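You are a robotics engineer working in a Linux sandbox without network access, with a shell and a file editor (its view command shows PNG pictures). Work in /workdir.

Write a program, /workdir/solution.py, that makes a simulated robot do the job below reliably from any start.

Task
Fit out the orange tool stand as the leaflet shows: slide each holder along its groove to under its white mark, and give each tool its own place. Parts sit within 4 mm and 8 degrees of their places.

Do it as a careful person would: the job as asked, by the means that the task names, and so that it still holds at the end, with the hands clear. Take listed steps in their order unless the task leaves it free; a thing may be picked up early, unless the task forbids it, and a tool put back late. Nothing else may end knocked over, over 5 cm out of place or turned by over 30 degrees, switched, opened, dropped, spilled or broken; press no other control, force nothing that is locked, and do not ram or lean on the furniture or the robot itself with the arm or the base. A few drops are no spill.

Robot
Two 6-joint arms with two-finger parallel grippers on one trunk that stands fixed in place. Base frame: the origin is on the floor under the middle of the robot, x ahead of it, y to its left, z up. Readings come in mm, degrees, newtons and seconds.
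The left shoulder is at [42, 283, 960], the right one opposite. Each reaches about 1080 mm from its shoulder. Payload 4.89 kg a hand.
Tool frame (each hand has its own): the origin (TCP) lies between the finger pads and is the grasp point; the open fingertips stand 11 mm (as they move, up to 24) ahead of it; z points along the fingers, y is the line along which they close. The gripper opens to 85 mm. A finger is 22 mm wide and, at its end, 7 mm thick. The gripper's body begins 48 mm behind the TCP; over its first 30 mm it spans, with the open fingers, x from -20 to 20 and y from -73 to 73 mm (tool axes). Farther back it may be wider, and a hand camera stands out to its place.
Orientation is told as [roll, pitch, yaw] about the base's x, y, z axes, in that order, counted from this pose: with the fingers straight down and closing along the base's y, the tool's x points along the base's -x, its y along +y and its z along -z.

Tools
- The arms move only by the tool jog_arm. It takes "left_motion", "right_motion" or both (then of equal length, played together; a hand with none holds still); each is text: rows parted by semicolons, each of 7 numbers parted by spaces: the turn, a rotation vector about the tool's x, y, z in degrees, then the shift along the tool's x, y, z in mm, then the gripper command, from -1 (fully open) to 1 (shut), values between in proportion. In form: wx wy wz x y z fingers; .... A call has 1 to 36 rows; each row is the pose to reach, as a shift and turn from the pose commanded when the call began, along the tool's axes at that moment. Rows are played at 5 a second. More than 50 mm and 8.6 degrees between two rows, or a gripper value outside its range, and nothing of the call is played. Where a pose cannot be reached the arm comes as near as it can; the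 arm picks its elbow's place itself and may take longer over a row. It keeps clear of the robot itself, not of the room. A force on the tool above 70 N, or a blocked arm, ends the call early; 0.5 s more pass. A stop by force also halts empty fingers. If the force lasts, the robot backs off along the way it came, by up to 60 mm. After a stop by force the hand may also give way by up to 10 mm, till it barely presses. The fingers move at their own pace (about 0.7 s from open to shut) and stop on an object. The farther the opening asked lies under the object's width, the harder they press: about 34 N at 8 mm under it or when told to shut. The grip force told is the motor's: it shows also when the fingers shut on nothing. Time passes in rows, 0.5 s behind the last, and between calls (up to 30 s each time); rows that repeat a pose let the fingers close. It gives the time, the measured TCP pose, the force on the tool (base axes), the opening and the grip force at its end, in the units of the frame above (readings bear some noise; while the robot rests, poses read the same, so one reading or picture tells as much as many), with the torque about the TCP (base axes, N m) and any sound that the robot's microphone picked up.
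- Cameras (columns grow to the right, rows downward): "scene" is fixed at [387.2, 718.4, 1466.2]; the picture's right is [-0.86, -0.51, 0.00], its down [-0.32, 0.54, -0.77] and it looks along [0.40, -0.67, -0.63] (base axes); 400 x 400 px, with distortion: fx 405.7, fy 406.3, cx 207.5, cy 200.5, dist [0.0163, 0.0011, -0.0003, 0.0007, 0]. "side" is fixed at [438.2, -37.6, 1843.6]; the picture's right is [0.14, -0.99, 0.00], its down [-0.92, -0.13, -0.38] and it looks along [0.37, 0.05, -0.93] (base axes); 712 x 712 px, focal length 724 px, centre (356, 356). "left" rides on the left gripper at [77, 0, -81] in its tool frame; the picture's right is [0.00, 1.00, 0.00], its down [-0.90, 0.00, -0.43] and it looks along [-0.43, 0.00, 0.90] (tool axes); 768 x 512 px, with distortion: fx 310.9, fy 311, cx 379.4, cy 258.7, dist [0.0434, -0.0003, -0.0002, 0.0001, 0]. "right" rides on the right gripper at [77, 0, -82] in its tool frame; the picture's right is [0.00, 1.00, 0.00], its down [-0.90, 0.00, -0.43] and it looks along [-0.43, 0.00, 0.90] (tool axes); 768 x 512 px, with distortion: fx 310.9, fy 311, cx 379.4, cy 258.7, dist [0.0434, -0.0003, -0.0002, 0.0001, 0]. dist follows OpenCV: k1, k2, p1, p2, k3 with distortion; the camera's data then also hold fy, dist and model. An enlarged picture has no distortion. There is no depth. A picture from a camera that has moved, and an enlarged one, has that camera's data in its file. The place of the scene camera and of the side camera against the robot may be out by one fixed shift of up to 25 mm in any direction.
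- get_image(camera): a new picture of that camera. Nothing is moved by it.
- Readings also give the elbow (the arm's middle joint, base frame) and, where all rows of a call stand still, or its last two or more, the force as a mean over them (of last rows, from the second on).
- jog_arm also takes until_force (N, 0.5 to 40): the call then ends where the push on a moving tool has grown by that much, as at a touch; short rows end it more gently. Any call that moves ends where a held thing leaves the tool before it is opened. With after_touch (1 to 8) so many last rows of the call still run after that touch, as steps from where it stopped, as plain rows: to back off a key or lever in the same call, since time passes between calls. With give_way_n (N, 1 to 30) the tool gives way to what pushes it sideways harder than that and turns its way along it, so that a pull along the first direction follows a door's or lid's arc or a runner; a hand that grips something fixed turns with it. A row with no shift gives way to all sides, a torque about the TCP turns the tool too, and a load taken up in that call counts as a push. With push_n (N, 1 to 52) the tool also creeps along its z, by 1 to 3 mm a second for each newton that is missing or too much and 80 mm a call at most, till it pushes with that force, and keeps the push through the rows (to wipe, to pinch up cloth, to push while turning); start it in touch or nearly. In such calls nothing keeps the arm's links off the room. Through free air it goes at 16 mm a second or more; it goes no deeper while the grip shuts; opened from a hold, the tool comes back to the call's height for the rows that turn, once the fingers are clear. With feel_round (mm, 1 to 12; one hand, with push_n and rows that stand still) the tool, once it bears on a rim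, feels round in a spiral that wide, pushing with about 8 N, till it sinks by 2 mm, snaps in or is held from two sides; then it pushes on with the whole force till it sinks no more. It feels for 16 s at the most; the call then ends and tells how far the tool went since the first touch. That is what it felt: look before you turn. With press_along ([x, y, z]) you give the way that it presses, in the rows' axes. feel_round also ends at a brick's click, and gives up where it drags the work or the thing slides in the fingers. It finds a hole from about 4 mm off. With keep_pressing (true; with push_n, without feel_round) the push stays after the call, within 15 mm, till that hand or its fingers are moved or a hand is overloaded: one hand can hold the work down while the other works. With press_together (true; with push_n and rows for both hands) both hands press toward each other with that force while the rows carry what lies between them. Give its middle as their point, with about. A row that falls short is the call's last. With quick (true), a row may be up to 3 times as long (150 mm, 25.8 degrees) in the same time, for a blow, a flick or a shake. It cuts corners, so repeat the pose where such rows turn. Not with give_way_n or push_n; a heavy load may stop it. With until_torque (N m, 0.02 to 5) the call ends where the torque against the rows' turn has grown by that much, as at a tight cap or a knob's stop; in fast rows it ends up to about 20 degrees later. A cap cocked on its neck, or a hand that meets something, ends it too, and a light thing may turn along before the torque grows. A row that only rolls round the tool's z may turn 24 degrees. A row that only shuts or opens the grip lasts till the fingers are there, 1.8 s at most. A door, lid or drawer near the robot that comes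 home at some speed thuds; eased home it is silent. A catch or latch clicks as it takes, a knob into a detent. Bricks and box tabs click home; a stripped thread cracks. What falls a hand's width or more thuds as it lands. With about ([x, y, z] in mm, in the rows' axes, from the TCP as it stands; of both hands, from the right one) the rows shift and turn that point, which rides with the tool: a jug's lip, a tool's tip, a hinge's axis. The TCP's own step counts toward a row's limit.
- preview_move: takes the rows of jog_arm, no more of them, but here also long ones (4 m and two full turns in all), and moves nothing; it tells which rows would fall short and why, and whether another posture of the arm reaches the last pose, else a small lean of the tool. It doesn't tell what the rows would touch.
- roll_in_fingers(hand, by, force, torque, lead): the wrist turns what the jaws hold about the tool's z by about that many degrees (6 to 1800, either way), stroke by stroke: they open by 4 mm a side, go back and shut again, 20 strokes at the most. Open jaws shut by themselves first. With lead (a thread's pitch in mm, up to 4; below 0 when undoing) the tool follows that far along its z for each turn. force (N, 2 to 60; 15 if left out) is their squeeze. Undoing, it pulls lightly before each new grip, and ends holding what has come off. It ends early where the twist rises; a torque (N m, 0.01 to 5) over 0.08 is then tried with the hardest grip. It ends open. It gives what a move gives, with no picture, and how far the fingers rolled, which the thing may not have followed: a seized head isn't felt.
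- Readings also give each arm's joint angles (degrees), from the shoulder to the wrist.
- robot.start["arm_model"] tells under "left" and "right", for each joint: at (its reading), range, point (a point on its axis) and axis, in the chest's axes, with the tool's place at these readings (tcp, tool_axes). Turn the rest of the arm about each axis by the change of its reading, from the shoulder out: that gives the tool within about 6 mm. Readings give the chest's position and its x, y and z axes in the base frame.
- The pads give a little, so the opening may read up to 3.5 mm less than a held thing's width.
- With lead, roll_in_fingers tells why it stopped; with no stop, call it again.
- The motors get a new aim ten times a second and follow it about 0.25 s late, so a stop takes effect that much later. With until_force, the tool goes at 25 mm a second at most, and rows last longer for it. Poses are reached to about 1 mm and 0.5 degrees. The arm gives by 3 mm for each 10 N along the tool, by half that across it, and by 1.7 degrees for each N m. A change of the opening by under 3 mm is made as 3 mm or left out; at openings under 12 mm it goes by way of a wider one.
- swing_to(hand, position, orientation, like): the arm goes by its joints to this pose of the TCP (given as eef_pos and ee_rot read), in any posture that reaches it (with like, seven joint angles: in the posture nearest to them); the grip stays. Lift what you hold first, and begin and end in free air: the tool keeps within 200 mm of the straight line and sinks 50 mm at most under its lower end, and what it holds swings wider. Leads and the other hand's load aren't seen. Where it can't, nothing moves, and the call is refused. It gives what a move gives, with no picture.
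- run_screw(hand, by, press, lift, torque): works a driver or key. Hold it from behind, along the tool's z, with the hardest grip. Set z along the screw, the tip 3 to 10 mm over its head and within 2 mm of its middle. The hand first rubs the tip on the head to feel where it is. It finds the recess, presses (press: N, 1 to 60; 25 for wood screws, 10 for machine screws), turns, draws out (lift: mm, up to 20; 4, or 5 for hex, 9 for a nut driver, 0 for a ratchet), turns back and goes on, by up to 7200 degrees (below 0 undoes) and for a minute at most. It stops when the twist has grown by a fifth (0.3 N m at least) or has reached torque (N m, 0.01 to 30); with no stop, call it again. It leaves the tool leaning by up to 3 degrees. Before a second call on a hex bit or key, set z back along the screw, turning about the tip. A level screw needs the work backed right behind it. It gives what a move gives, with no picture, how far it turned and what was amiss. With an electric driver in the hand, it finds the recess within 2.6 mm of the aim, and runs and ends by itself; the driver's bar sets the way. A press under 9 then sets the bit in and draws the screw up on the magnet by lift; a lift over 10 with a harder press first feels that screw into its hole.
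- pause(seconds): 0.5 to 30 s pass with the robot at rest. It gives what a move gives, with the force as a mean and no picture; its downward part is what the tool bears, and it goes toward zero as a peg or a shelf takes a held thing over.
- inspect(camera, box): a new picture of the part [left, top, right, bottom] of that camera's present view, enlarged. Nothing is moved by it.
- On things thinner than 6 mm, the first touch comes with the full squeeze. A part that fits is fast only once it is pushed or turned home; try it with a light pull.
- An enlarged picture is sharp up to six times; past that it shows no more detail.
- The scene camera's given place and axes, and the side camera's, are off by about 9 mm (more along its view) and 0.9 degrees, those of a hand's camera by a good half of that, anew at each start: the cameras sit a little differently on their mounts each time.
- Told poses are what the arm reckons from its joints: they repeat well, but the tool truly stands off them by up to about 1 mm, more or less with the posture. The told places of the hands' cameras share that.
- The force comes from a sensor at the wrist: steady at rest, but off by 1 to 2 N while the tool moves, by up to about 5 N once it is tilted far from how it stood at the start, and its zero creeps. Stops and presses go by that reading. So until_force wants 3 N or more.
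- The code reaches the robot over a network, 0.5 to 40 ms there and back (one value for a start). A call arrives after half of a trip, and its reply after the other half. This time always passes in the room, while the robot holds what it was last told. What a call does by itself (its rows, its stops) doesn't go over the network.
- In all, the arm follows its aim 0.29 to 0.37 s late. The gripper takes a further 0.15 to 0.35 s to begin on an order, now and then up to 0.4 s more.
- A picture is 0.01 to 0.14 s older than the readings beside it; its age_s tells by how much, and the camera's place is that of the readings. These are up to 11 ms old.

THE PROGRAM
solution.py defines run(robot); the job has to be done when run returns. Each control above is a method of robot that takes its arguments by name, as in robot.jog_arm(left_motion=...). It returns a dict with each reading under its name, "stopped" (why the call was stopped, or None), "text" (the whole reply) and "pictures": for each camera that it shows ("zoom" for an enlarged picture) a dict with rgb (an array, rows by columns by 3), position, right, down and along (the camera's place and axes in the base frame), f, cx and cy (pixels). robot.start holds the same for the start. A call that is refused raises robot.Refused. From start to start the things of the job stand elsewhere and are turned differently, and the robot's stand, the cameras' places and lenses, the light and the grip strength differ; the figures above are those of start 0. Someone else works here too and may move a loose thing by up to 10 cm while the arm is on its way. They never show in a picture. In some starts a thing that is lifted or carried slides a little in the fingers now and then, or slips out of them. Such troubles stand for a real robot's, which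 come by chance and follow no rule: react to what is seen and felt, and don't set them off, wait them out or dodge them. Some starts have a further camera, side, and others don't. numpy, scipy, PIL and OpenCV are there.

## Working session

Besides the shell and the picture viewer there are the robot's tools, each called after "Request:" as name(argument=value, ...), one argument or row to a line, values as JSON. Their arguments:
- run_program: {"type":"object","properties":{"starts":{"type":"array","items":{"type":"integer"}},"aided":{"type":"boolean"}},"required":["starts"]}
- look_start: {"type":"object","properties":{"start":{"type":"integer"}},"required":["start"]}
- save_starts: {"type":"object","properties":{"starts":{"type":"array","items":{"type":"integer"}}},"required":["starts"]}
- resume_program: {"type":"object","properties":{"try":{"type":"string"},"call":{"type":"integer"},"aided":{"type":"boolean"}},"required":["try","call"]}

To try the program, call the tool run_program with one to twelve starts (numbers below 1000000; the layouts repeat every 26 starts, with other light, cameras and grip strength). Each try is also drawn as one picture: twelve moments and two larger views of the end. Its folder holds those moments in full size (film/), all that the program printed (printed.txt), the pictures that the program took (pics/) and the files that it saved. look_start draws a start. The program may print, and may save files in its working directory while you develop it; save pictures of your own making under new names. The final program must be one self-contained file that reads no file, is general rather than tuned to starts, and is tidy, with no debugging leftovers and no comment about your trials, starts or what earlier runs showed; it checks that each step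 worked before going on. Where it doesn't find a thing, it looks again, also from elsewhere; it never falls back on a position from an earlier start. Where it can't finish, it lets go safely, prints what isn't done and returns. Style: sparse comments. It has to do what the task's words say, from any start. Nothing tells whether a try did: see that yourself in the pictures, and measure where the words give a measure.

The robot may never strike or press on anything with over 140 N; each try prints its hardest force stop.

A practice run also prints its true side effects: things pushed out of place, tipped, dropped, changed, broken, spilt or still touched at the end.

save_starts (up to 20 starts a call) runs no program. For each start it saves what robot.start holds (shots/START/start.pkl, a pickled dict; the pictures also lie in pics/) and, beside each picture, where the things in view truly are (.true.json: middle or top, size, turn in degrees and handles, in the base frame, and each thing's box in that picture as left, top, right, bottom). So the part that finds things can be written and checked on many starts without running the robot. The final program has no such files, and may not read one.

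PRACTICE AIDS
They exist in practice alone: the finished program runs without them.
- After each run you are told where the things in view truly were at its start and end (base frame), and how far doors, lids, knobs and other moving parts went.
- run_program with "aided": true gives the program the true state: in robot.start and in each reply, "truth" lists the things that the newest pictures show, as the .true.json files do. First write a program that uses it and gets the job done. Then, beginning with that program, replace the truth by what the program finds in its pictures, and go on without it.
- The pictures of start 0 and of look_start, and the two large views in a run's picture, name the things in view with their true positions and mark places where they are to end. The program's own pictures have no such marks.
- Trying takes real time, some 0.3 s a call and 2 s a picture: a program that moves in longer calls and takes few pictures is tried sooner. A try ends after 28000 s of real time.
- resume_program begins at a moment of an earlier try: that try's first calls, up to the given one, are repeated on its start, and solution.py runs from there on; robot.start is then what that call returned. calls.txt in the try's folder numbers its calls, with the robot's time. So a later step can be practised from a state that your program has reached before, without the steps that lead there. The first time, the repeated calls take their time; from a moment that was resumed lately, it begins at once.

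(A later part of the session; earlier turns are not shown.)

```bash
cd /workdir && ls && wc -l src/*.py && cat src/a_geom.py src/b_stand.py
```

```text
ba.py
build.py
dev.py
dev_survey.py
lib.py
meas.py
mont.py
pics
runs
shots
solution.py
src
start0
t1.py
t2.py
tr.py
  213 src/a_geom.py
   45 src/b_stand.py
   53 src/c_parts.py
  139 src/d_arm.py
  202 src/e_vision.py
  151 src/g_hand.py
  112 src/h_job.py
   87 src/kin0.py
 1002 total
"""Fits out the slatwall tool stand in the order of its leaflet. Lengths in mm, angles in degrees."""
import copy
import itertools

import cv2
import numpy as np
from scipy.optimize import least_squares
from scipy.sparse.csgraph import dijkstra
from scipy.spatial import ConvexHull
from scipy.spatial.transform import Rotation

HANDS = ("left", "right")
EX, EY, EZ = np.eye(3)


# ---------------------------------------------------------------- frames

def pose(R=None, p=(0, 0, 0)):
    T = np.eye(4)
    if R is not None:
        T[:3, :3] = R
    T[:3, 3] = p
    return T


def shift(x, y=None, z=None):
    return pose(None, x if y is None else (x, y, z))


def turn(axis, degrees):
    return pose(cv2.Rodrigues(np.radians(degrees) * np.asarray(axis, float))[0])


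def twist(v):
    """Pose from a rotation vector in radians and a shift."""
    return pose(cv2.Rodrigues(np.array(v[:3], float))[0], v[3:])


def rotvec(R):
    return Rotation.from_matrix(R[:3, :3]).as_rotvec()


def inv(T):
    return np.linalg.inv(T)


def apply(T, points):
    """Moves points by a pose, or by each of a stack of poses."""
    origin = T[:3, 3] if T.ndim == 2 else T[..., None, :3, 3]
    return np.asarray(points) @ np.swapaxes(T[..., :3, :3], -1, -2) + origin


def norm(v):
    return np.sqrt(np.einsum("...i,...i", v, v))


def unit(v):
    return np.asarray(v, float) / np.maximum(norm(v), 1e-9)[..., None]


def angle(a, b):
    return np.degrees(np.arccos(np.clip(unit(a) @ unit(b), -1, 1)))


def apart(A, B):
    """Distance and angle between two poses."""
    cos = (np.sum(A[:3, :3] * B[:3, :3]) - 1) / 2
    return norm(A[:3, 3] - B[:3, 3]), np.degrees(np.arccos(np.clip(cos, -1, 1)))


def blend(A, B, n):
    """n poses on the straight way from A (left out) to B."""
    w = rotvec(A[:3, :3].T @ B[:3, :3])
    return [pose(A[:3, :3] @ cv2.Rodrigues(w * s)[0], A[:3, 3] + s * (B[:3, 3] - A[:3, 3]))
            for s in np.arange(1, n + 1) / n]


def swing(a, b):
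    """The least turn that takes direction a to direction b."""
    axis = np.cross(a, b)
    if norm(axis) < 1e-9:
        axis = np.cross(a, EX if abs(a[0]) < 0.9 else EY)
    return turn(unit(axis), angle(a, b))


# ---------------------------------------------------------------- shapes

class Solid:
    """A convex body with its faces, its edges and a bounding box or cylinder."""

    def __init__(self, points, frame=np.eye(4), round_=False):
        local = np.asarray(points, float)
        self.corners = apply(frame, local)
        hull = ConvexHull(self.corners)
        faces = hull.equations
        self.planes = np.unique(faces.round(3), axis=0)
        self.edges = []
        for i, (triangle, others) in enumerate(zip(hull.simplices, hull.neighbors)):
            for k, j in enumerate(others):
                if j > i and faces[i, :3] @ faces[j, :3] < 0.9999:
                    self.edges.append((*np.delete(triangle, k), faces[i, :3], faces[j, :3]))
        low, high = local.min(0), local.max(0)
        self.frame, self.half, self.round = frame @ shift((low + high) / 2), (high - low) / 2, round_
        if round_:
            self.half[:2] = self.half[:2].max()


def box(x, y, z, frame=np.eye(4)):
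    return Solid(list(itertools.product(x, y, z)), frame)


def ring(radius, z, sides=24):
    a = np.arange(sides) * 2 * np.pi / sides
    return np.c_[radius * np.cos(a), radius * np.sin(a), np.full(sides, float(z))]


def lathe(*profile, sides=24, frame=np.eye(4)):
    return Solid(np.vstack([ring(r, z, sides) for r, z in profile]), frame, True)


def outline(x, y, z, radius):
    """A level rectangle with rounded corners."""
    points = []
    for k, (i, j) in enumerate([(1, 1), (0, 1), (0, 0), (1, 0)]):
        a = np.radians(90 * k + np.linspace(0, 90, 5))
        middle = np.array([x[i] - radius * (2 * i - 1), y[j] - radius * (2 * j - 1), z])
        points.append(middle + radius * np.c_[np.cos(a), np.sin(a), 0 * a])
    return np.vstack(points)


class Shape:
    """Convex solids and closed lines on their faces, sampled along the edges. Plain solids show no edges;
    the lines of an orange shape run clockwise round its orange."""

    def __init__(self, solids, lines=(), spacing=3.0, plain=(), orange=False):
        self.solids, self.orange = list(solids) + list(plain), orange
        corners, edges = [], []
        for solid in solids:
            edges += [(a + len(corners), b + len(corners), m, n) for a, b, m, n in solid.edges]
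            corners += list(solid.corners)
        for points, normal in lines:
            k = len(corners)
            edges += [(k + i, k + (i + 1) % len(points), normal, normal) for i in range(len(points))]
            corners += list(points)
        self.corners = np.array(corners, float)
        self.extent = np.vstack([s.corners for s in self.solids])
        self.low, self.high = self.extent.min(0), self.extent.max(0)
        self.middle = (self.low + self.high) / 2
        self.radius = norm(self.extent - self.middle).max()
        if not edges:
            return
        a, b, m, n = (np.array(column) for column in zip(*edges))
        length = norm(self.corners[b] - self.corners[a])
        count = np.ceil(length / spacing).astype(int)
        edge = np.repeat(np.arange(len(a)), count)
        self.share = np.concatenate([(np.arange(c) + 0.5) / c for c in count])[:, None]
        self.ends = a[edge], b[edge]
        self.points = self.corners[a[edge]] * (1 - self.share) + self.corners[b[edge]] * self.share
        self.along = unit(self.corners[b] - self.corners[a])[edge]
        self.normals = m[edge].astype(float), n[edge].astype(float)
        bend = np.sum(m * n, axis=1)[edge]
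        self.sharp = (bend < 0.8) | (bend > 0.99999)
        self.weight = (length / count)[edge] / spacing
        m, n = self.normals
        self.weight[self.contains(self.points + 0.2 * m - 0.1 * n) | self.contains(self.points + 0.2 * n - 0.1 * m)] = 0

    def contains(self, points):
        return np.any([np.all(points @ s.planes[:, :3].T + s.planes[:, 3] < 0, axis=-1) for s in self.solids], axis=0)

    def distance(self, points):
        """Signed distance from the solids' bounds."""
        least = np.inf
        for solid in self.solids:
            local = np.abs((points - solid.frame[:3, 3]) @ solid.frame[:3, :3])
            if solid.round:
                local[..., 0] = local[..., 1] = np.hypot(local[..., 0], local[..., 1])
            out = (local - solid.half)[..., int(solid.round):]
            least = np.minimum(least, norm(np.maximum(out, 0)) + np.minimum(out.max(axis=-1), 0))
        return least

    def balls(self):
        """Rows of x, y, z and radius that fill the solids."""
        rows = []
        for solid in self.solids:
            r = np.clip(solid.half.min(), 3.5, 13)
            span = np.maximum(solid.half - 0.8 * r, 0) * (solid.half > 1.05 * r)
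            grid = np.array(list(itertools.product(*(np.linspace(-s, s, int(np.ceil(1.3 * s / r)) + 1) for s in span))))
            if solid.round:
                grid[:, :2] *= np.minimum(span[0] / np.maximum(norm(grid[:, :2]), 1e-6), 1)[:, None]
            rows.append(np.c_[apply(solid.frame, grid), np.full(len(grid), r)])
        return np.vstack(rows)

    def hides(self, eye, points, slack=0.4):
        """Which points lie behind or inside this shape, seen from eye (all in its own frame)."""
        hidden = np.zeros(len(points), bool)
        rays = points - eye
        reach = np.clip(rays @ (self.middle - eye) / np.sum(rays * rays, axis=1), 0, 1)
        near = np.flatnonzero(norm(eye + reach[:, None] * rays - self.middle) < self.radius)
        for solid in self.solids if len(near) else ():
            start = solid.planes[:, :3] @ eye + solid.planes[:, 3] + slack
            rate = rays[near] @ solid.planes[:, :3].T
            rate[np.abs(rate) < 1e-9] = 1e-9
            t = -start / rate
            enter = np.where(rate < 0, t, 0).max(axis=1)
            leave = np.where(rate > 0, t, 1).min(axis=1)
            hidden[near] |= np.maximum(enter, 0) < np.minimum(leave, 1)
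        return hidden

    def visible(self, eye):
        """Indices of the edge samples that show from eye."""
        a, b = (np.sum((eye - self.points) * n, axis=1) > 0 for n in self.normals)
        index = np.flatnonzero(np.where(self.sharp, a | b, a ^ b) & (self.weight > 0))
        return index[~self.hides(eye, self.points[index])]


# ---------------------------------------------------------------- the stand and the bench
# The stand's frame lies on the bench under the middle of the board's face: x into the board, y left, z up.

BOARD_END, BOARD_TOP = 230.0, 240.0
BOTTOM_GROOVE, MIDDLE_GROOVE, TOP_GROOVE = GROOVES = 48.7, 126.7, 204.7
MARKS = {"pocket": (-125.0, BOTTOM_GROOVE), "walnut rack": (35.0, MIDDLE_GROOVE), "beech rack": (160.0, TOP_GROOVE),
         "inner peg": (-75.0, TOP_GROOVE), "outer peg": (-178.0, TOP_GROOVE)}
MARK_CENTRES = np.array([(0, y, z + 20) for y, z in MARKS.values()])
BENCH_LOW, BENCH_HIGH = np.array([-282.0, -451.0]), np.array([205.0, 720.0])


def face_line(y, z):
    return np.array([(0, y[0], z[0]), (0, y[1], z[0]), (0, y[1], z[1]), (0, y[0], z[1])], float), -EX


def board_shape():
    levels = [4.0] + [z + d for z in GROOVES for d in (-1.3, 8.6)] + [BOARD_TOP]
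    slats = [face_line((-BOARD_END, BOARD_END), levels[i:i + 2]) for i in range(0, 8, 2)]
    marks = [face_line((y + 11, y - 11), (z - 7, z + 7)) for _, y, z in MARK_CENTRES]
    return Shape([], slats + marks, plain=[box((0, 18), (-BOARD_END, BOARD_END), (4, BOARD_TOP))], orange=True)


def plain(*solids):
    return Shape([], plain=solids)


def furniture():
    """What stands fixed around the board."""
    feet = [box((-121, 41), (y - 12, y + 12), (0, 5)) for y in (-195, 195)]
    posts = [box((18, 38), (y - 12, y + 12), (0, 232)) for y in (-195, 195)]
    leaflet = box((0, 60), (-252, 252), (-10, 305), shift(211, 0, 123) @ turn(EY, 27.8))
    holes = [(ring(7.7, 45) + (-46, 346 + y, 0), EZ) for y in (-58, 0, 58)]
    return {"bench": plain(box((-282, 411), (-451, 1400), (-60, 0))),
            "board": board_shape(),
            "feet": Shape(feet),
            "posts": Shape(posts),
            "shelf": plain(box((208, 460), (-245, 245), (0, 110)), leaflet),
            "block": Shape([box((-66, -26), (261, 431), (0, 45))], holes),
            "disc stand": Shape([box((-115, -75), (-419, -315), (0, 26))]),
            "clamp post": plain(box((-5, 45), (480, 530), (0, 142))),
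            "bowl kit": plain(box((-240, -125), (483, 960), (0, 24)), box((-125, -85), (572, 960), (0, 24)),
                              lathe((66, 0), (66, 42), frame=shift(10, 635, 0)), box((-125, 65), (738, 960), (0, 50))),
            "bowl leaflet": plain(box((150, 420), (610, 1100), (0, 300)))}
```

```bash
cd /workdir && cat src/c_parts.py src/d_arm.py
```

```text
# ---------------------------------------------------------------- the parts
# A holder's frame has the stand's axes when it hangs, and starts at the lower edge of its back plate.

NECK, PEG_HEIGHT, HOLE_DEPTH, HOLE_PITCH = 35.8, 14.0, -27.5, 38.0


def tongue(width):
    y = (-width / 2, width / 2)
    return [box((-1.6, 0), y, (0, NECK + 1.6)), box((-1.6, 7.9), y, (NECK, NECK + 1.6)), box((6.3, 7.9), y, (NECK, 51.5))]


def rack_shape(height, bore):
    holes = [(ring(bore, z) + (HOLE_DEPTH, y, 0), normal)
             for y in (-HOLE_PITCH, 0, HOLE_PITCH) for z, normal in ((height, EZ), (0, -EZ))]
    return Shape([box((-45.6, -1.6), (-56, 56), (0, height)), *tongue(70)], holes)


def pocket_shape():
    body = Solid(np.vstack([outline((-43.6, -1.6), (-31, 31), z, 4) for z in (0, 31.7)]))
    return Shape([body, *tongue(50)], [(outline((-41.2, -4), (-28.6, 28.6), 31.7, 1.6), EZ)])


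def peg_shape():
    axis = shift(0, 0, PEG_HEIGHT) @ turn(EY, -90)
    return Shape([lathe((6.5, 1.6), (6.5, 52), frame=axis), lathe((6.5, 50), (8.5, 52), (8.5, 57), (5, 60), frame=axis),
                  *tongue(34)], spacing=2)


def centre_shape(*head):
    return Shape([lathe((5, 0), (6, 1.5), (7, 40))] + [lathe(*profile) for profile in head], spacing=2)


def tool_shape(*shaft):
    handle = lathe((8, 11.2), (12.3, 20), (12.3, 66), (8.5, 74), sides=6)
    return Shape([handle, lathe((7.75, 0), (7.75, 11.2)), lathe(*shaft, sides=12)])


def ring_shape(outer, inner, thickness):
    z = thickness / 2
    return Shape([lathe((outer, -z), (outer, z), sides=36)], [(ring(inner, z), EZ), (ring(inner, -z), -EZ)])


SHAPES = {
    "pocket": pocket_shape(), "cork block": Shape([box((-14, 14), (-25, 25), (-33, 33))]),
    "walnut rack": rack_shape(27.7, 7.6), "beech rack": rack_shape(21.7, 4.5), "peg": peg_shape(),
    "gold centre": centre_shape([(10.4, 40), (10.4, 60)], [(10.4, 58), (12.4, 60), (12.4, 70)], [(2, 70), (0.3, 75)]),
    "black centre": centre_shape([(10.9, 40), (10.9, 63.7), (8, 67)], [(8, 66), (8, 74)], [(2, 74), (0.3, 79)]),
    "silver centre": centre_shape([(12, 40), (12, 60), (0.3, 80)]),
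    "blue tool": tool_shape((3, 0), (1.6, -85)), "green tool": tool_shape((2.25, 0), (2.25, -65), (0.3, -75)),
    "red tool": tool_shape((2, 0), (2, -50), (0.3, -60)),
    "tape": ring_shape(38, 25, 24), "disc": ring_shape(50, 13, 12)}


# ---------------------------------------------------------------- the arms
# Joint angles are reckoned for the left arm; the right one is its mirror image.

SHOULDER = np.array([60.0, 420.0, 960.0])
JOINT_LOW = np.array([-100.0, -60, 9, -60, 16, -172])
JOINT_HIGH = np.array([110.0, 108, 158, 268, 158, 172])
FLIP = {"left": np.eye(4), "right": np.diag([1.0, -1, 1, 1])}
FINGERS_DOWN = pose(np.diag([-1.0, 1, -1]))
CAMERA = shift(77, 0, -81) @ turn(EY, -25.45) @ turn(EZ, 90)
WIDE_OPEN = 85.0


def chain(q):
    """For rows of joint angles: elbow, forearm's end, wrist, the elbow's axis and the tool's pose."""
    q1, q2, q3, q4, q5, q6 = np.radians(q).T[..., None]
    u, v = np.cos(q1) * EX - np.sin(q1) * EY, np.sin(q1) * EX + np.cos(q1) * EY
    elbow = SHOULDER + 425 * (np.sin(q2) * u + np.cos(q2) * EZ)
    end = elbow + 392 * (np.sin(q2 + q3) * u + np.cos(q2 + q3) * EZ)
    a = q2 + q3 - q4
    w = np.cos(a) * u - np.sin(a) * EZ
    wrist = end - 134 * v + 100 * w
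    z = -np.sin(q5) * (np.sin(a) * u + np.cos(a) * EZ) - np.cos(q5) * v
    x = np.sin(q6) * np.cross(z, w) - np.cos(q6) * w
    T = np.tile(np.eye(4), (len(q), 1, 1))
    T[:, :3] = np.stack([x, np.cross(z, x), z, wrist + 242 * z], axis=-1)
    return elbow, end, wrist, v, T


def tool_poses(hand, q):
    return FLIP[hand] @ chain(np.atleast_2d(q))[-1] @ FLIP[hand]


def joints(hand, T):
    """Joint angles for a stack of tool poses; NaN where there are none."""
    T = FLIP[hand] @ np.reshape(T, (-1, 4, 4)) @ FLIP[hand]
    x, z = T[:, :3, 0], T[:, :3, 2]
    wrist = T[:, :3, 3] - 242 * z - SHOULDER
    with np.errstate(invalid="ignore"):
        q1 = -np.arctan2(wrist[:, 1], wrist[:, 0]) - np.arcsin(134 / norm(wrist[:, :2]))
        u = np.c_[np.cos(q1), -np.sin(q1), 0 * q1]
        q5 = np.arccos(np.sum(z * np.cross(u, EZ), axis=1))
        a = np.arctan2(-np.sum(z * u, axis=1), -z[:, 2])
        w = np.cos(a)[:, None] * u - np.sin(a)[:, None] * EZ
        q6 = np.arctan2(np.sum(x * np.cross(z, w), axis=1), -np.sum(x * w, axis=1))
        end = wrist - 100 * w
        out, up = np.sum(end * u, axis=1), end[:, 2]
        q3 = np.arccos((out ** 2 + up ** 2 - 425 ** 2 - 392 ** 2) / (2 * 425 * 392))
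        q2 = np.arctan2(out, up) - np.arctan2(392 * np.sin(q3), 425 + 392 * np.cos(q3))
        q = np.degrees(np.c_[q1, q2, q3, (q2 + q3 - a + 1.2) % (2 * np.pi) - 1.2, q5, q6])
        q[~np.all((q >= JOINT_LOW) & (q <= JOINT_HIGH), axis=1)] = np.nan
    return q


def strain(q):
    """Grows from 0 toward 1 as a joint nears its limit or the arm stretches out."""
    room = np.minimum(q - JOINT_LOW, JOINT_HIGH - q) / (10, 8, 25, 10, 15, 6)
    return np.clip(1 - room.min(axis=-1), 0, 1)


def fingertip(opening):
    return np.sqrt(57.5 ** 2 - (opening / 2 - 5.7) ** 2) - 33


def gripper_balls(opening):
    """The gripper with its camera as rows of x, y, z and radius."""
    y, tip = opening / 2, fingertip(opening)
    outer, knuckle = (y + 19, tip - 51), (56 + 0.07 * opening, -64 - 0.27 * opening)
    links = [((y + 3.75, tip - 3.75), (y + 3.75, tip - 34), 7, (-7.3, -2.4, 2.4, 7.3), 3.75),
             ((y + 0.6, tip - 0.6), (y + 6.9, tip - 0.6), 2, (-10.4, 0, 10.4), 0.6),
             ((y + 9, tip - 12.5), outer, 6, (-6, 0, 6), 6.5),
             ((13.2, -77.5), (y + 7.5, tip - 44.5), 5, (-13, 0, 13), 6.5),
             (outer, knuckle, 4, (-4, 4), 9), (knuckle, (34, -86), 3, (0,), 12)]
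    rows = [(x, side * b, c, r) for start, end, count, across, r in links
            for b, c in np.linspace(start, end, count) for x in across for side in (-1, 1)]
    rows += [(0, b, -69, 20) for b in (-20, 0, 20)] + [(0, 0, c, 39) for c in (-108, -128, -150)]
    return np.array(rows + [(84, 0, -98, 24), (57, 0, -113, 22), (-44, 0, -105, 25)])


GRIPPER = np.array([gripper_balls(w) for w in np.arange(86.0)])


def gripper(opening):
    return GRIPPER[np.clip(np.round(opening), 0, 85).astype(int)]


def moved(T, balls):
    """Balls moved by a pose or by each of a stack of poses."""
    centres = apply(T, balls[..., :3])
    return np.concatenate([centres, np.broadcast_to(balls[..., 3:], centres.shape[:-1] + (1,))], axis=-1)


def arm_balls(hand, q):
    """The links of the arm for rows of joint angles, from the shoulder out."""
    elbow, end, wrist, v, T = chain(q)
    z, knee = T[:, :3, 2], end - 134 * v
    links = [(SHOULDER - 138 * v, elbow - 138 * v, 7, 64), (elbow - 70 * v, elbow, 2, 62),
             (elbow - 7 * v, end - 7 * v, 11, 45), (end + 14 * v, knee, 5, 44),
             (1.22 * knee - 0.22 * wrist, wrist, 4, 44), (wrist - 22 * z, wrist + 68 * z, 4, 43)]
    centres = np.concatenate([np.linspace(a, b, n, axis=1) for a, b, n, _ in links], axis=1)
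    radii = np.concatenate([np.full(n, r) for _, _, n, r in links])
    return np.dstack([centres * np.diag(FLIP[hand])[:3], np.tile(radii, (len(q), 1))])


def ball_gaps(a, b):
    """The least gap between two sets of balls, for each of a stack of them."""
    return (norm(a[..., None, :3] - b[..., None, :, :3]) - a[..., None, 3] - b[..., None, :, 3]).min(axis=(-1, -2))


FAR = 30.0


class Body:
    """A shape and, once it has been seen, its pose in the base frame."""

    def __init__(self, name, shape, T=None):
        self.name, self.shape, self.T = name, shape, T


def gaps(balls, bodies):
    """For each of a stack of ball sets, its gap to each body, up to FAR."""
    result = np.full((len(balls), len(bodies)), FAR)
    if not balls.size:
        return result
    reach = balls[..., 3:] + FAR
    low, high = balls[..., :3] - reach, balls[..., :3] + reach
    lowest, highest = low.min(axis=1), high.max(axis=1)
    for k, body in enumerate(bodies):
        extent = apply(body.T, body.shape.extent)
        a, b = extent.min(0), extent.max(0)
        rows = np.flatnonzero(np.all((lowest < b) & (highest > a), axis=1))
        if len(rows):
            i, j = np.nonzero(low[rows, :, 2] < b[2])
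            i = rows[i]
            near = np.all((low[i, j] < b) & (high[i, j] > a), axis=1)
            i, j = i[near], j[near]
            np.minimum.at(result[:, k], i, body.shape.distance(apply(inv(body.T), balls[i, j, :3])) - balls[i, j, 3])
    return result
```

```bash
cd /workdir && cat src/e_vision.py
```

```text
# ---------------------------------------------------------------- pictures

class View:
    """An undistorted picture, the told pose of its camera and the balls of the robot in front of it."""

    def __init__(self, picture, mount, balls):
        self.rgb = np.ascontiguousarray(picture["rgb"], np.uint8)
        self.f, self.centre = float(picture["f"]), np.array([picture["cx"], picture["cy"]], float)
        axes = np.column_stack([picture[k] for k in ("right", "down", "along")])
        self.told = pose(Rotation.from_matrix(axes).as_matrix(), picture["position"])
        self.mount, self.balls, self.size = mount, balls, np.array(self.rgb.shape[1::-1])
        r, g, b = cv2.split(16 * np.sqrt(cv2.GaussianBlur(self.rgb.astype(np.float32), (0, 0), 0.7) + 4))
        self.tone = cv2.merge([(r + 2 * g + b) / 4, 1.2 * (r - g), 0.8 * ((r + g) / 2 - b)])

    @property
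    def T(self):
        return self.told @ self.mount

    def project(self, points):
        local = apply(inv(self.T), points)
        return local[..., :2] / np.maximum(local[..., 2:], 1.0) * self.f + self.centre

    def shows(self, points, others=()):
        """Which points are in the picture and behind neither the robot nor the other bodies."""
        pixels, eye = self.project(points), self.T[:3, 3]
        seen = np.all((pixels > 4) & (pixels < self.size - 5), axis=1) & ((points - eye) @ self.T[:3, 2] > 20)
        seen[seen] = ~behind(self.balls, eye, points[seen])
        for body in others:
            back = inv(body.T)
            seen[seen] = ~body.shape.hides(apply(back, eye), apply(back, points[seen]), 0.6)
        return seen


def behind(balls, eye, points):
    """Which points lie behind the balls."""
    centres = balls[:, :3] - eye
    length = norm(points - eye)[:, None]
    along = (points - eye) / length @ centres.T
    inside = (balls[:, 3] + 0.8) ** 2 - norm(centres) ** 2 + along ** 2
    return np.any((inside > 0) & (along > 40) & (along < length), axis=1)


def sample(image, pixels):
    flat = pixels.reshape(-1, 2).astype(np.float32)
    padded = np.resize(flat, (-(-len(flat) // 1024), 1024, 2))
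    values = cv2.remap(image, padded, None, cv2.INTER_LINEAR, borderMode=cv2.BORDER_REPLICATE)
    return values.reshape(-1, *image.shape[2:])[:len(flat)].reshape(pixels.shape[:-1] + image.shape[2:])


class Match:
    """The picture edges that lie near the edges of a posed shape."""

    def __init__(self, view, shape, T, others, reach):
        self.view = view
        index = shape.visible(apply(inv(T), view.T[:3, 3]))
        index = index[view.shows(apply(T, shape.points[index]), others)]
        world = apply(T, shape.points[index])
        pixels = view.project(world)
        tangent = view.project(world + shape.along[index] @ T[:3, :3].T) - pixels
        scale = view.f / np.maximum(norm(world - view.T[:3, 3]), 1)
        keep = norm(tangent) > 0.15 * scale
        self.index, self.points, self.pixels = index[keep], shape.points[index[keep]], pixels[keep]
        self.weight = (shape.weight[index] * np.minimum(norm(tangent) / scale, 1))[keep]
        if not keep.any():
            return
        self.scale = np.median(scale)
        tangent = unit(tangent[keep])
        self.normal = tangent[:, ::-1] * (1, -1)
        half = int(np.clip(reach * self.scale, 3, 45)) + 2
        steps = np.arange(-half, half + 1)
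        line = self.pixels[:, None] + steps[None, :, None] * self.normal[:, None]
        profile = sum(sample(view.tone, line + k * tangent[:, None]) for k in (-3, -1.5, 0, 1.5, 3)) / 5
        change = (profile[:, 2:] - profile[:, :-2]) / 2
        slope = np.maximum(-change[..., 1], 0) if shape.orange else norm(change)
        before, here, after = slope[:, :-2], slope[:, 1:-1], slope[:, 2:]
        peak = np.where((here >= before) & (here > after), here, 0)
        fine = 0.5 * (before - after) / np.minimum(before - 2 * here + after, -1e-6)
        best = np.argsort(-peak, axis=1)[:, :5]
        self.offset = np.take_along_axis(steps[2:-2] + np.clip(fine, -0.5, 0.5), best, 1)
        floor = 6.0 if shape.orange else max(2.2 * np.percentile(slope, 35), 1.2)
        contrast = np.maximum(np.take_along_axis(peak, best, 1) / floor - 0.6, 0) ** 2
        self.strength = contrast / (1 + contrast)

    def pull(self, points, spread):
        """Per sample: the way to the likeliest edge in pixels, the trust in it and how well it fits."""
        gone = np.sum((self.view.project(points) - self.pixels) * self.normal, axis=1)
        miss = self.offset - gone[:, None]
        chance = self.strength * np.exp(-0.5 * (miss / max(spread * self.scale, 0.8)) ** 2)
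        total = chance.sum(axis=1) + 1e-9
        return (chance * miss).sum(axis=1) / total, self.weight * total / (total + 0.15), chance.max(axis=1)

    def equations(self, T, centre, spread):
        """Normal equations for a twist of the shape about centre."""
        points, camera = apply(T, self.points), self.view.T
        miss, trust, _ = self.pull(points, spread)
        local = apply(inv(camera), points)
        slope = np.c_[self.normal, -np.sum(self.normal * local[:, :2], axis=1) / local[:, 2]]
        slope = slope * (self.view.f / local[:, 2:]) @ camera[:3, :3].T
        J = np.c_[np.cross(points - centre, slope), slope]
        trust = trust / (1 + (0.3 * self.scale) ** 2)
        return J.T @ (J * trust[:, None]), J.T @ (trust * miss)


def matches(views, shape, T, others, reach):
    found = [Match(view, shape, T, others, reach) for view in views]
    return [m for m in found if len(m.index) >= 6]


class Fit:
    """Moves a shape onto its edges. freedom has a column for each twist about the pivot that may happen.
    agreement is the share of the visible edges that the pictures confirm, seen their length in samples."""

    def __init__(self, views, shape, T, freedom, others=(), spreads=(3.0, 1.2, 0.5), pivot=None):
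        state, self.information = np.zeros(freedom.shape[1]), np.zeros((6, 6))
        self.pivot = shape.middle if pivot is None else pivot
        for spread in spreads:
            found = matches(views, shape, T, others, 2.5 * spread)
            for _ in range(10 if found else 0):
                centre = apply(T, self.pivot)
                self.information, g = map(sum, zip(*(m.equations(T, centre, spread) for m in found)))
                H = freedom.T @ self.information @ freedom + np.eye(len(state))
                step = 1.3 * np.linalg.solve(H, freedom.T @ g - state)
                state, move = state + step, freedom @ step
                T = shift(centre) @ twist(move) @ shift(-centre) @ T
                if norm(move[3:]) + shape.radius * norm(move[:3]) < 0.02 * spread:
                    break
        self.T, self.seen = T, sum(m.weight.sum() for m in found)
        self.agreement = sum(m.weight @ m.pull(apply(T, m.points), 0.5)[2] for m in found) / (self.seen + 3.0)


def freedoms(turns=(0, 0, 0), shifts=(0, 0, 0), frame=np.eye(4)):
    """Columns for Fit from the degrees and mm that are likely about and along a frame's axes."""
    return np.kron(np.eye(2), frame[:3, :3]) * np.r_[np.radians(turns), shifts]


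# ---------------------------------------------------------------- finding the stand

def find_stand(views, rng):
    """The stand's rough pose: where its face covers the most orange and its surroundings the least."""
    y, z = np.meshgrid(np.arange(-240, 241, 20.0), [-12, 15, 35, 70, 110, 150, 190, 230, 255])
    points = np.c_[0 * y.ravel(), y.ravel(), z.ravel()]
    sign = np.where((np.abs(points[:, 1]) < BOARD_END) & (points[:, 2] > 0) & (points[:, 2] < BOARD_TOP), 1.0, -2.0)
    masks = []
    for view in views:
        r, g, b = cv2.split(cv2.GaussianBlur(view.rgb.astype(np.float32), (0, 0), 1) + 4)
        mask = ((r > 1.5 * g) & (r > 3.6 * b) & (g > 1.4 * b) & (r > 60)).astype(np.float32)
        masks.append(cv2.GaussianBlur(np.pad(mask[1:-1, 1:-1], 1), (0, 0), 3))
    trials = rng.normal(size=(6000, 4)) * (130, 130, 25, 10) + (900, 0, 750, 0)
    for _ in range(12):
        T = np.tile(np.eye(4), (len(trials), 1, 1))
        T[:, :3, :3], T[:, :3, 3] = Rotation.from_euler("z", trials[:, 3:], degrees=True).as_matrix(), trials[:, :3]
        score = sum(sample(mask, view.project(apply(T, points))) @ sign for view, mask in zip(views, masks))
        best = trials[np.argsort(-score)[:40]]
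        trials = rng.multivariate_normal(best.mean(0), 1.5 * np.cov(best.T) + 0.05 * np.eye(4), 600)
    return T[np.argmax(score)]


def finger_pads():
    face = outline((-10.3, 10.3), (-26.6, 9.5), 0, 1.9)[:, [0, 2, 1]]
    pads = Shape([Solid(np.vstack([face + 42.4 * side * EY, face + 49.9 * side * EY])) for side in (-1, 1)], spacing=1.5)
    pads.sharp[:] = False
    return pads


def calibrate(views, board, feet, mounts):
    """Fits the stand's pose and the cameras' true seats to the views of the stand and of the open fingers."""
    pads = finger_pads()
    for spreads in (8, 4, 2, 1), (2, 1, 0.5), (1, 0.5):
        sightings = []
        for view in views:
            fit = Fit([view], board.shape, board.T, freedoms((1, 1, 1), (10, 10, 10)), spreads=spreads)
            if fit.seen > 120 and fit.agreement > 0.5:
                sightings.append((view, fit, None, (0.1, 0.5)))
        if {id(view.mount) for view, *_ in sightings} != set(map(id, mounts)):
            return False
        for view in views if spreads[0] <= 2 else ():
            fit = Fit([view], feet, board.T, freedoms((1, 1, 1), (5, 5, 5)), [board], spreads)
            if fit.seen > 40 and fit.agreement > 0.45:
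                sightings.append((view, fit, None, (0.1, 0.5)))
            bare, tool = copy.copy(view), view.told @ inv(CAMERA)
            bare.balls = view.balls[:0]
            fit = Fit([bare], pads, tool, freedoms((0.3, 0.3, 0.3), (2, 2, 2)), spreads=spreads + (0.3,))
            if fit.agreement > 0.5:
                sightings.append((view, fit, tool, (0.3, 0.3)))
        terms = []
        for view, fit, tool, (degrees, mm) in sightings:
            doubt = np.linalg.inv(fit.information + 1e-6 * np.eye(6)) + np.diag([np.radians(degrees)] * 3 + [mm] * 3) ** 2
            terms.append((view, inv(view.T) @ fit.T, fit.pivot, tool, np.linalg.inv(np.linalg.cholesky(doubt))))

        def misses(x):
            mounts[0][:], mounts[1][:], board.T = map(twist, x.reshape(3, 6))
            rows = [x[:12] / np.tile([0.009] * 3 + [5] * 3, 2), x[12:14] / 2e-4]
            for view, relative, pivot, tool, weight in terms:
                seen, T = view.T @ relative, board.T if tool is None else tool
                rows.append(weight @ np.r_[rotvec(seen @ inv(T)), apply(seen, pivot) - apply(T, pivot)])
            return np.concatenate(rows)

        start = np.concatenate([np.r_[rotvec(T), T[:3, 3]] for T in (*mounts, board.T)])
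        misses(least_squares(misses, start, loss="cauchy", f_scale=3, x_scale=np.tile([0.003] * 3 + [1] * 3, 3)).x)
    return True
```

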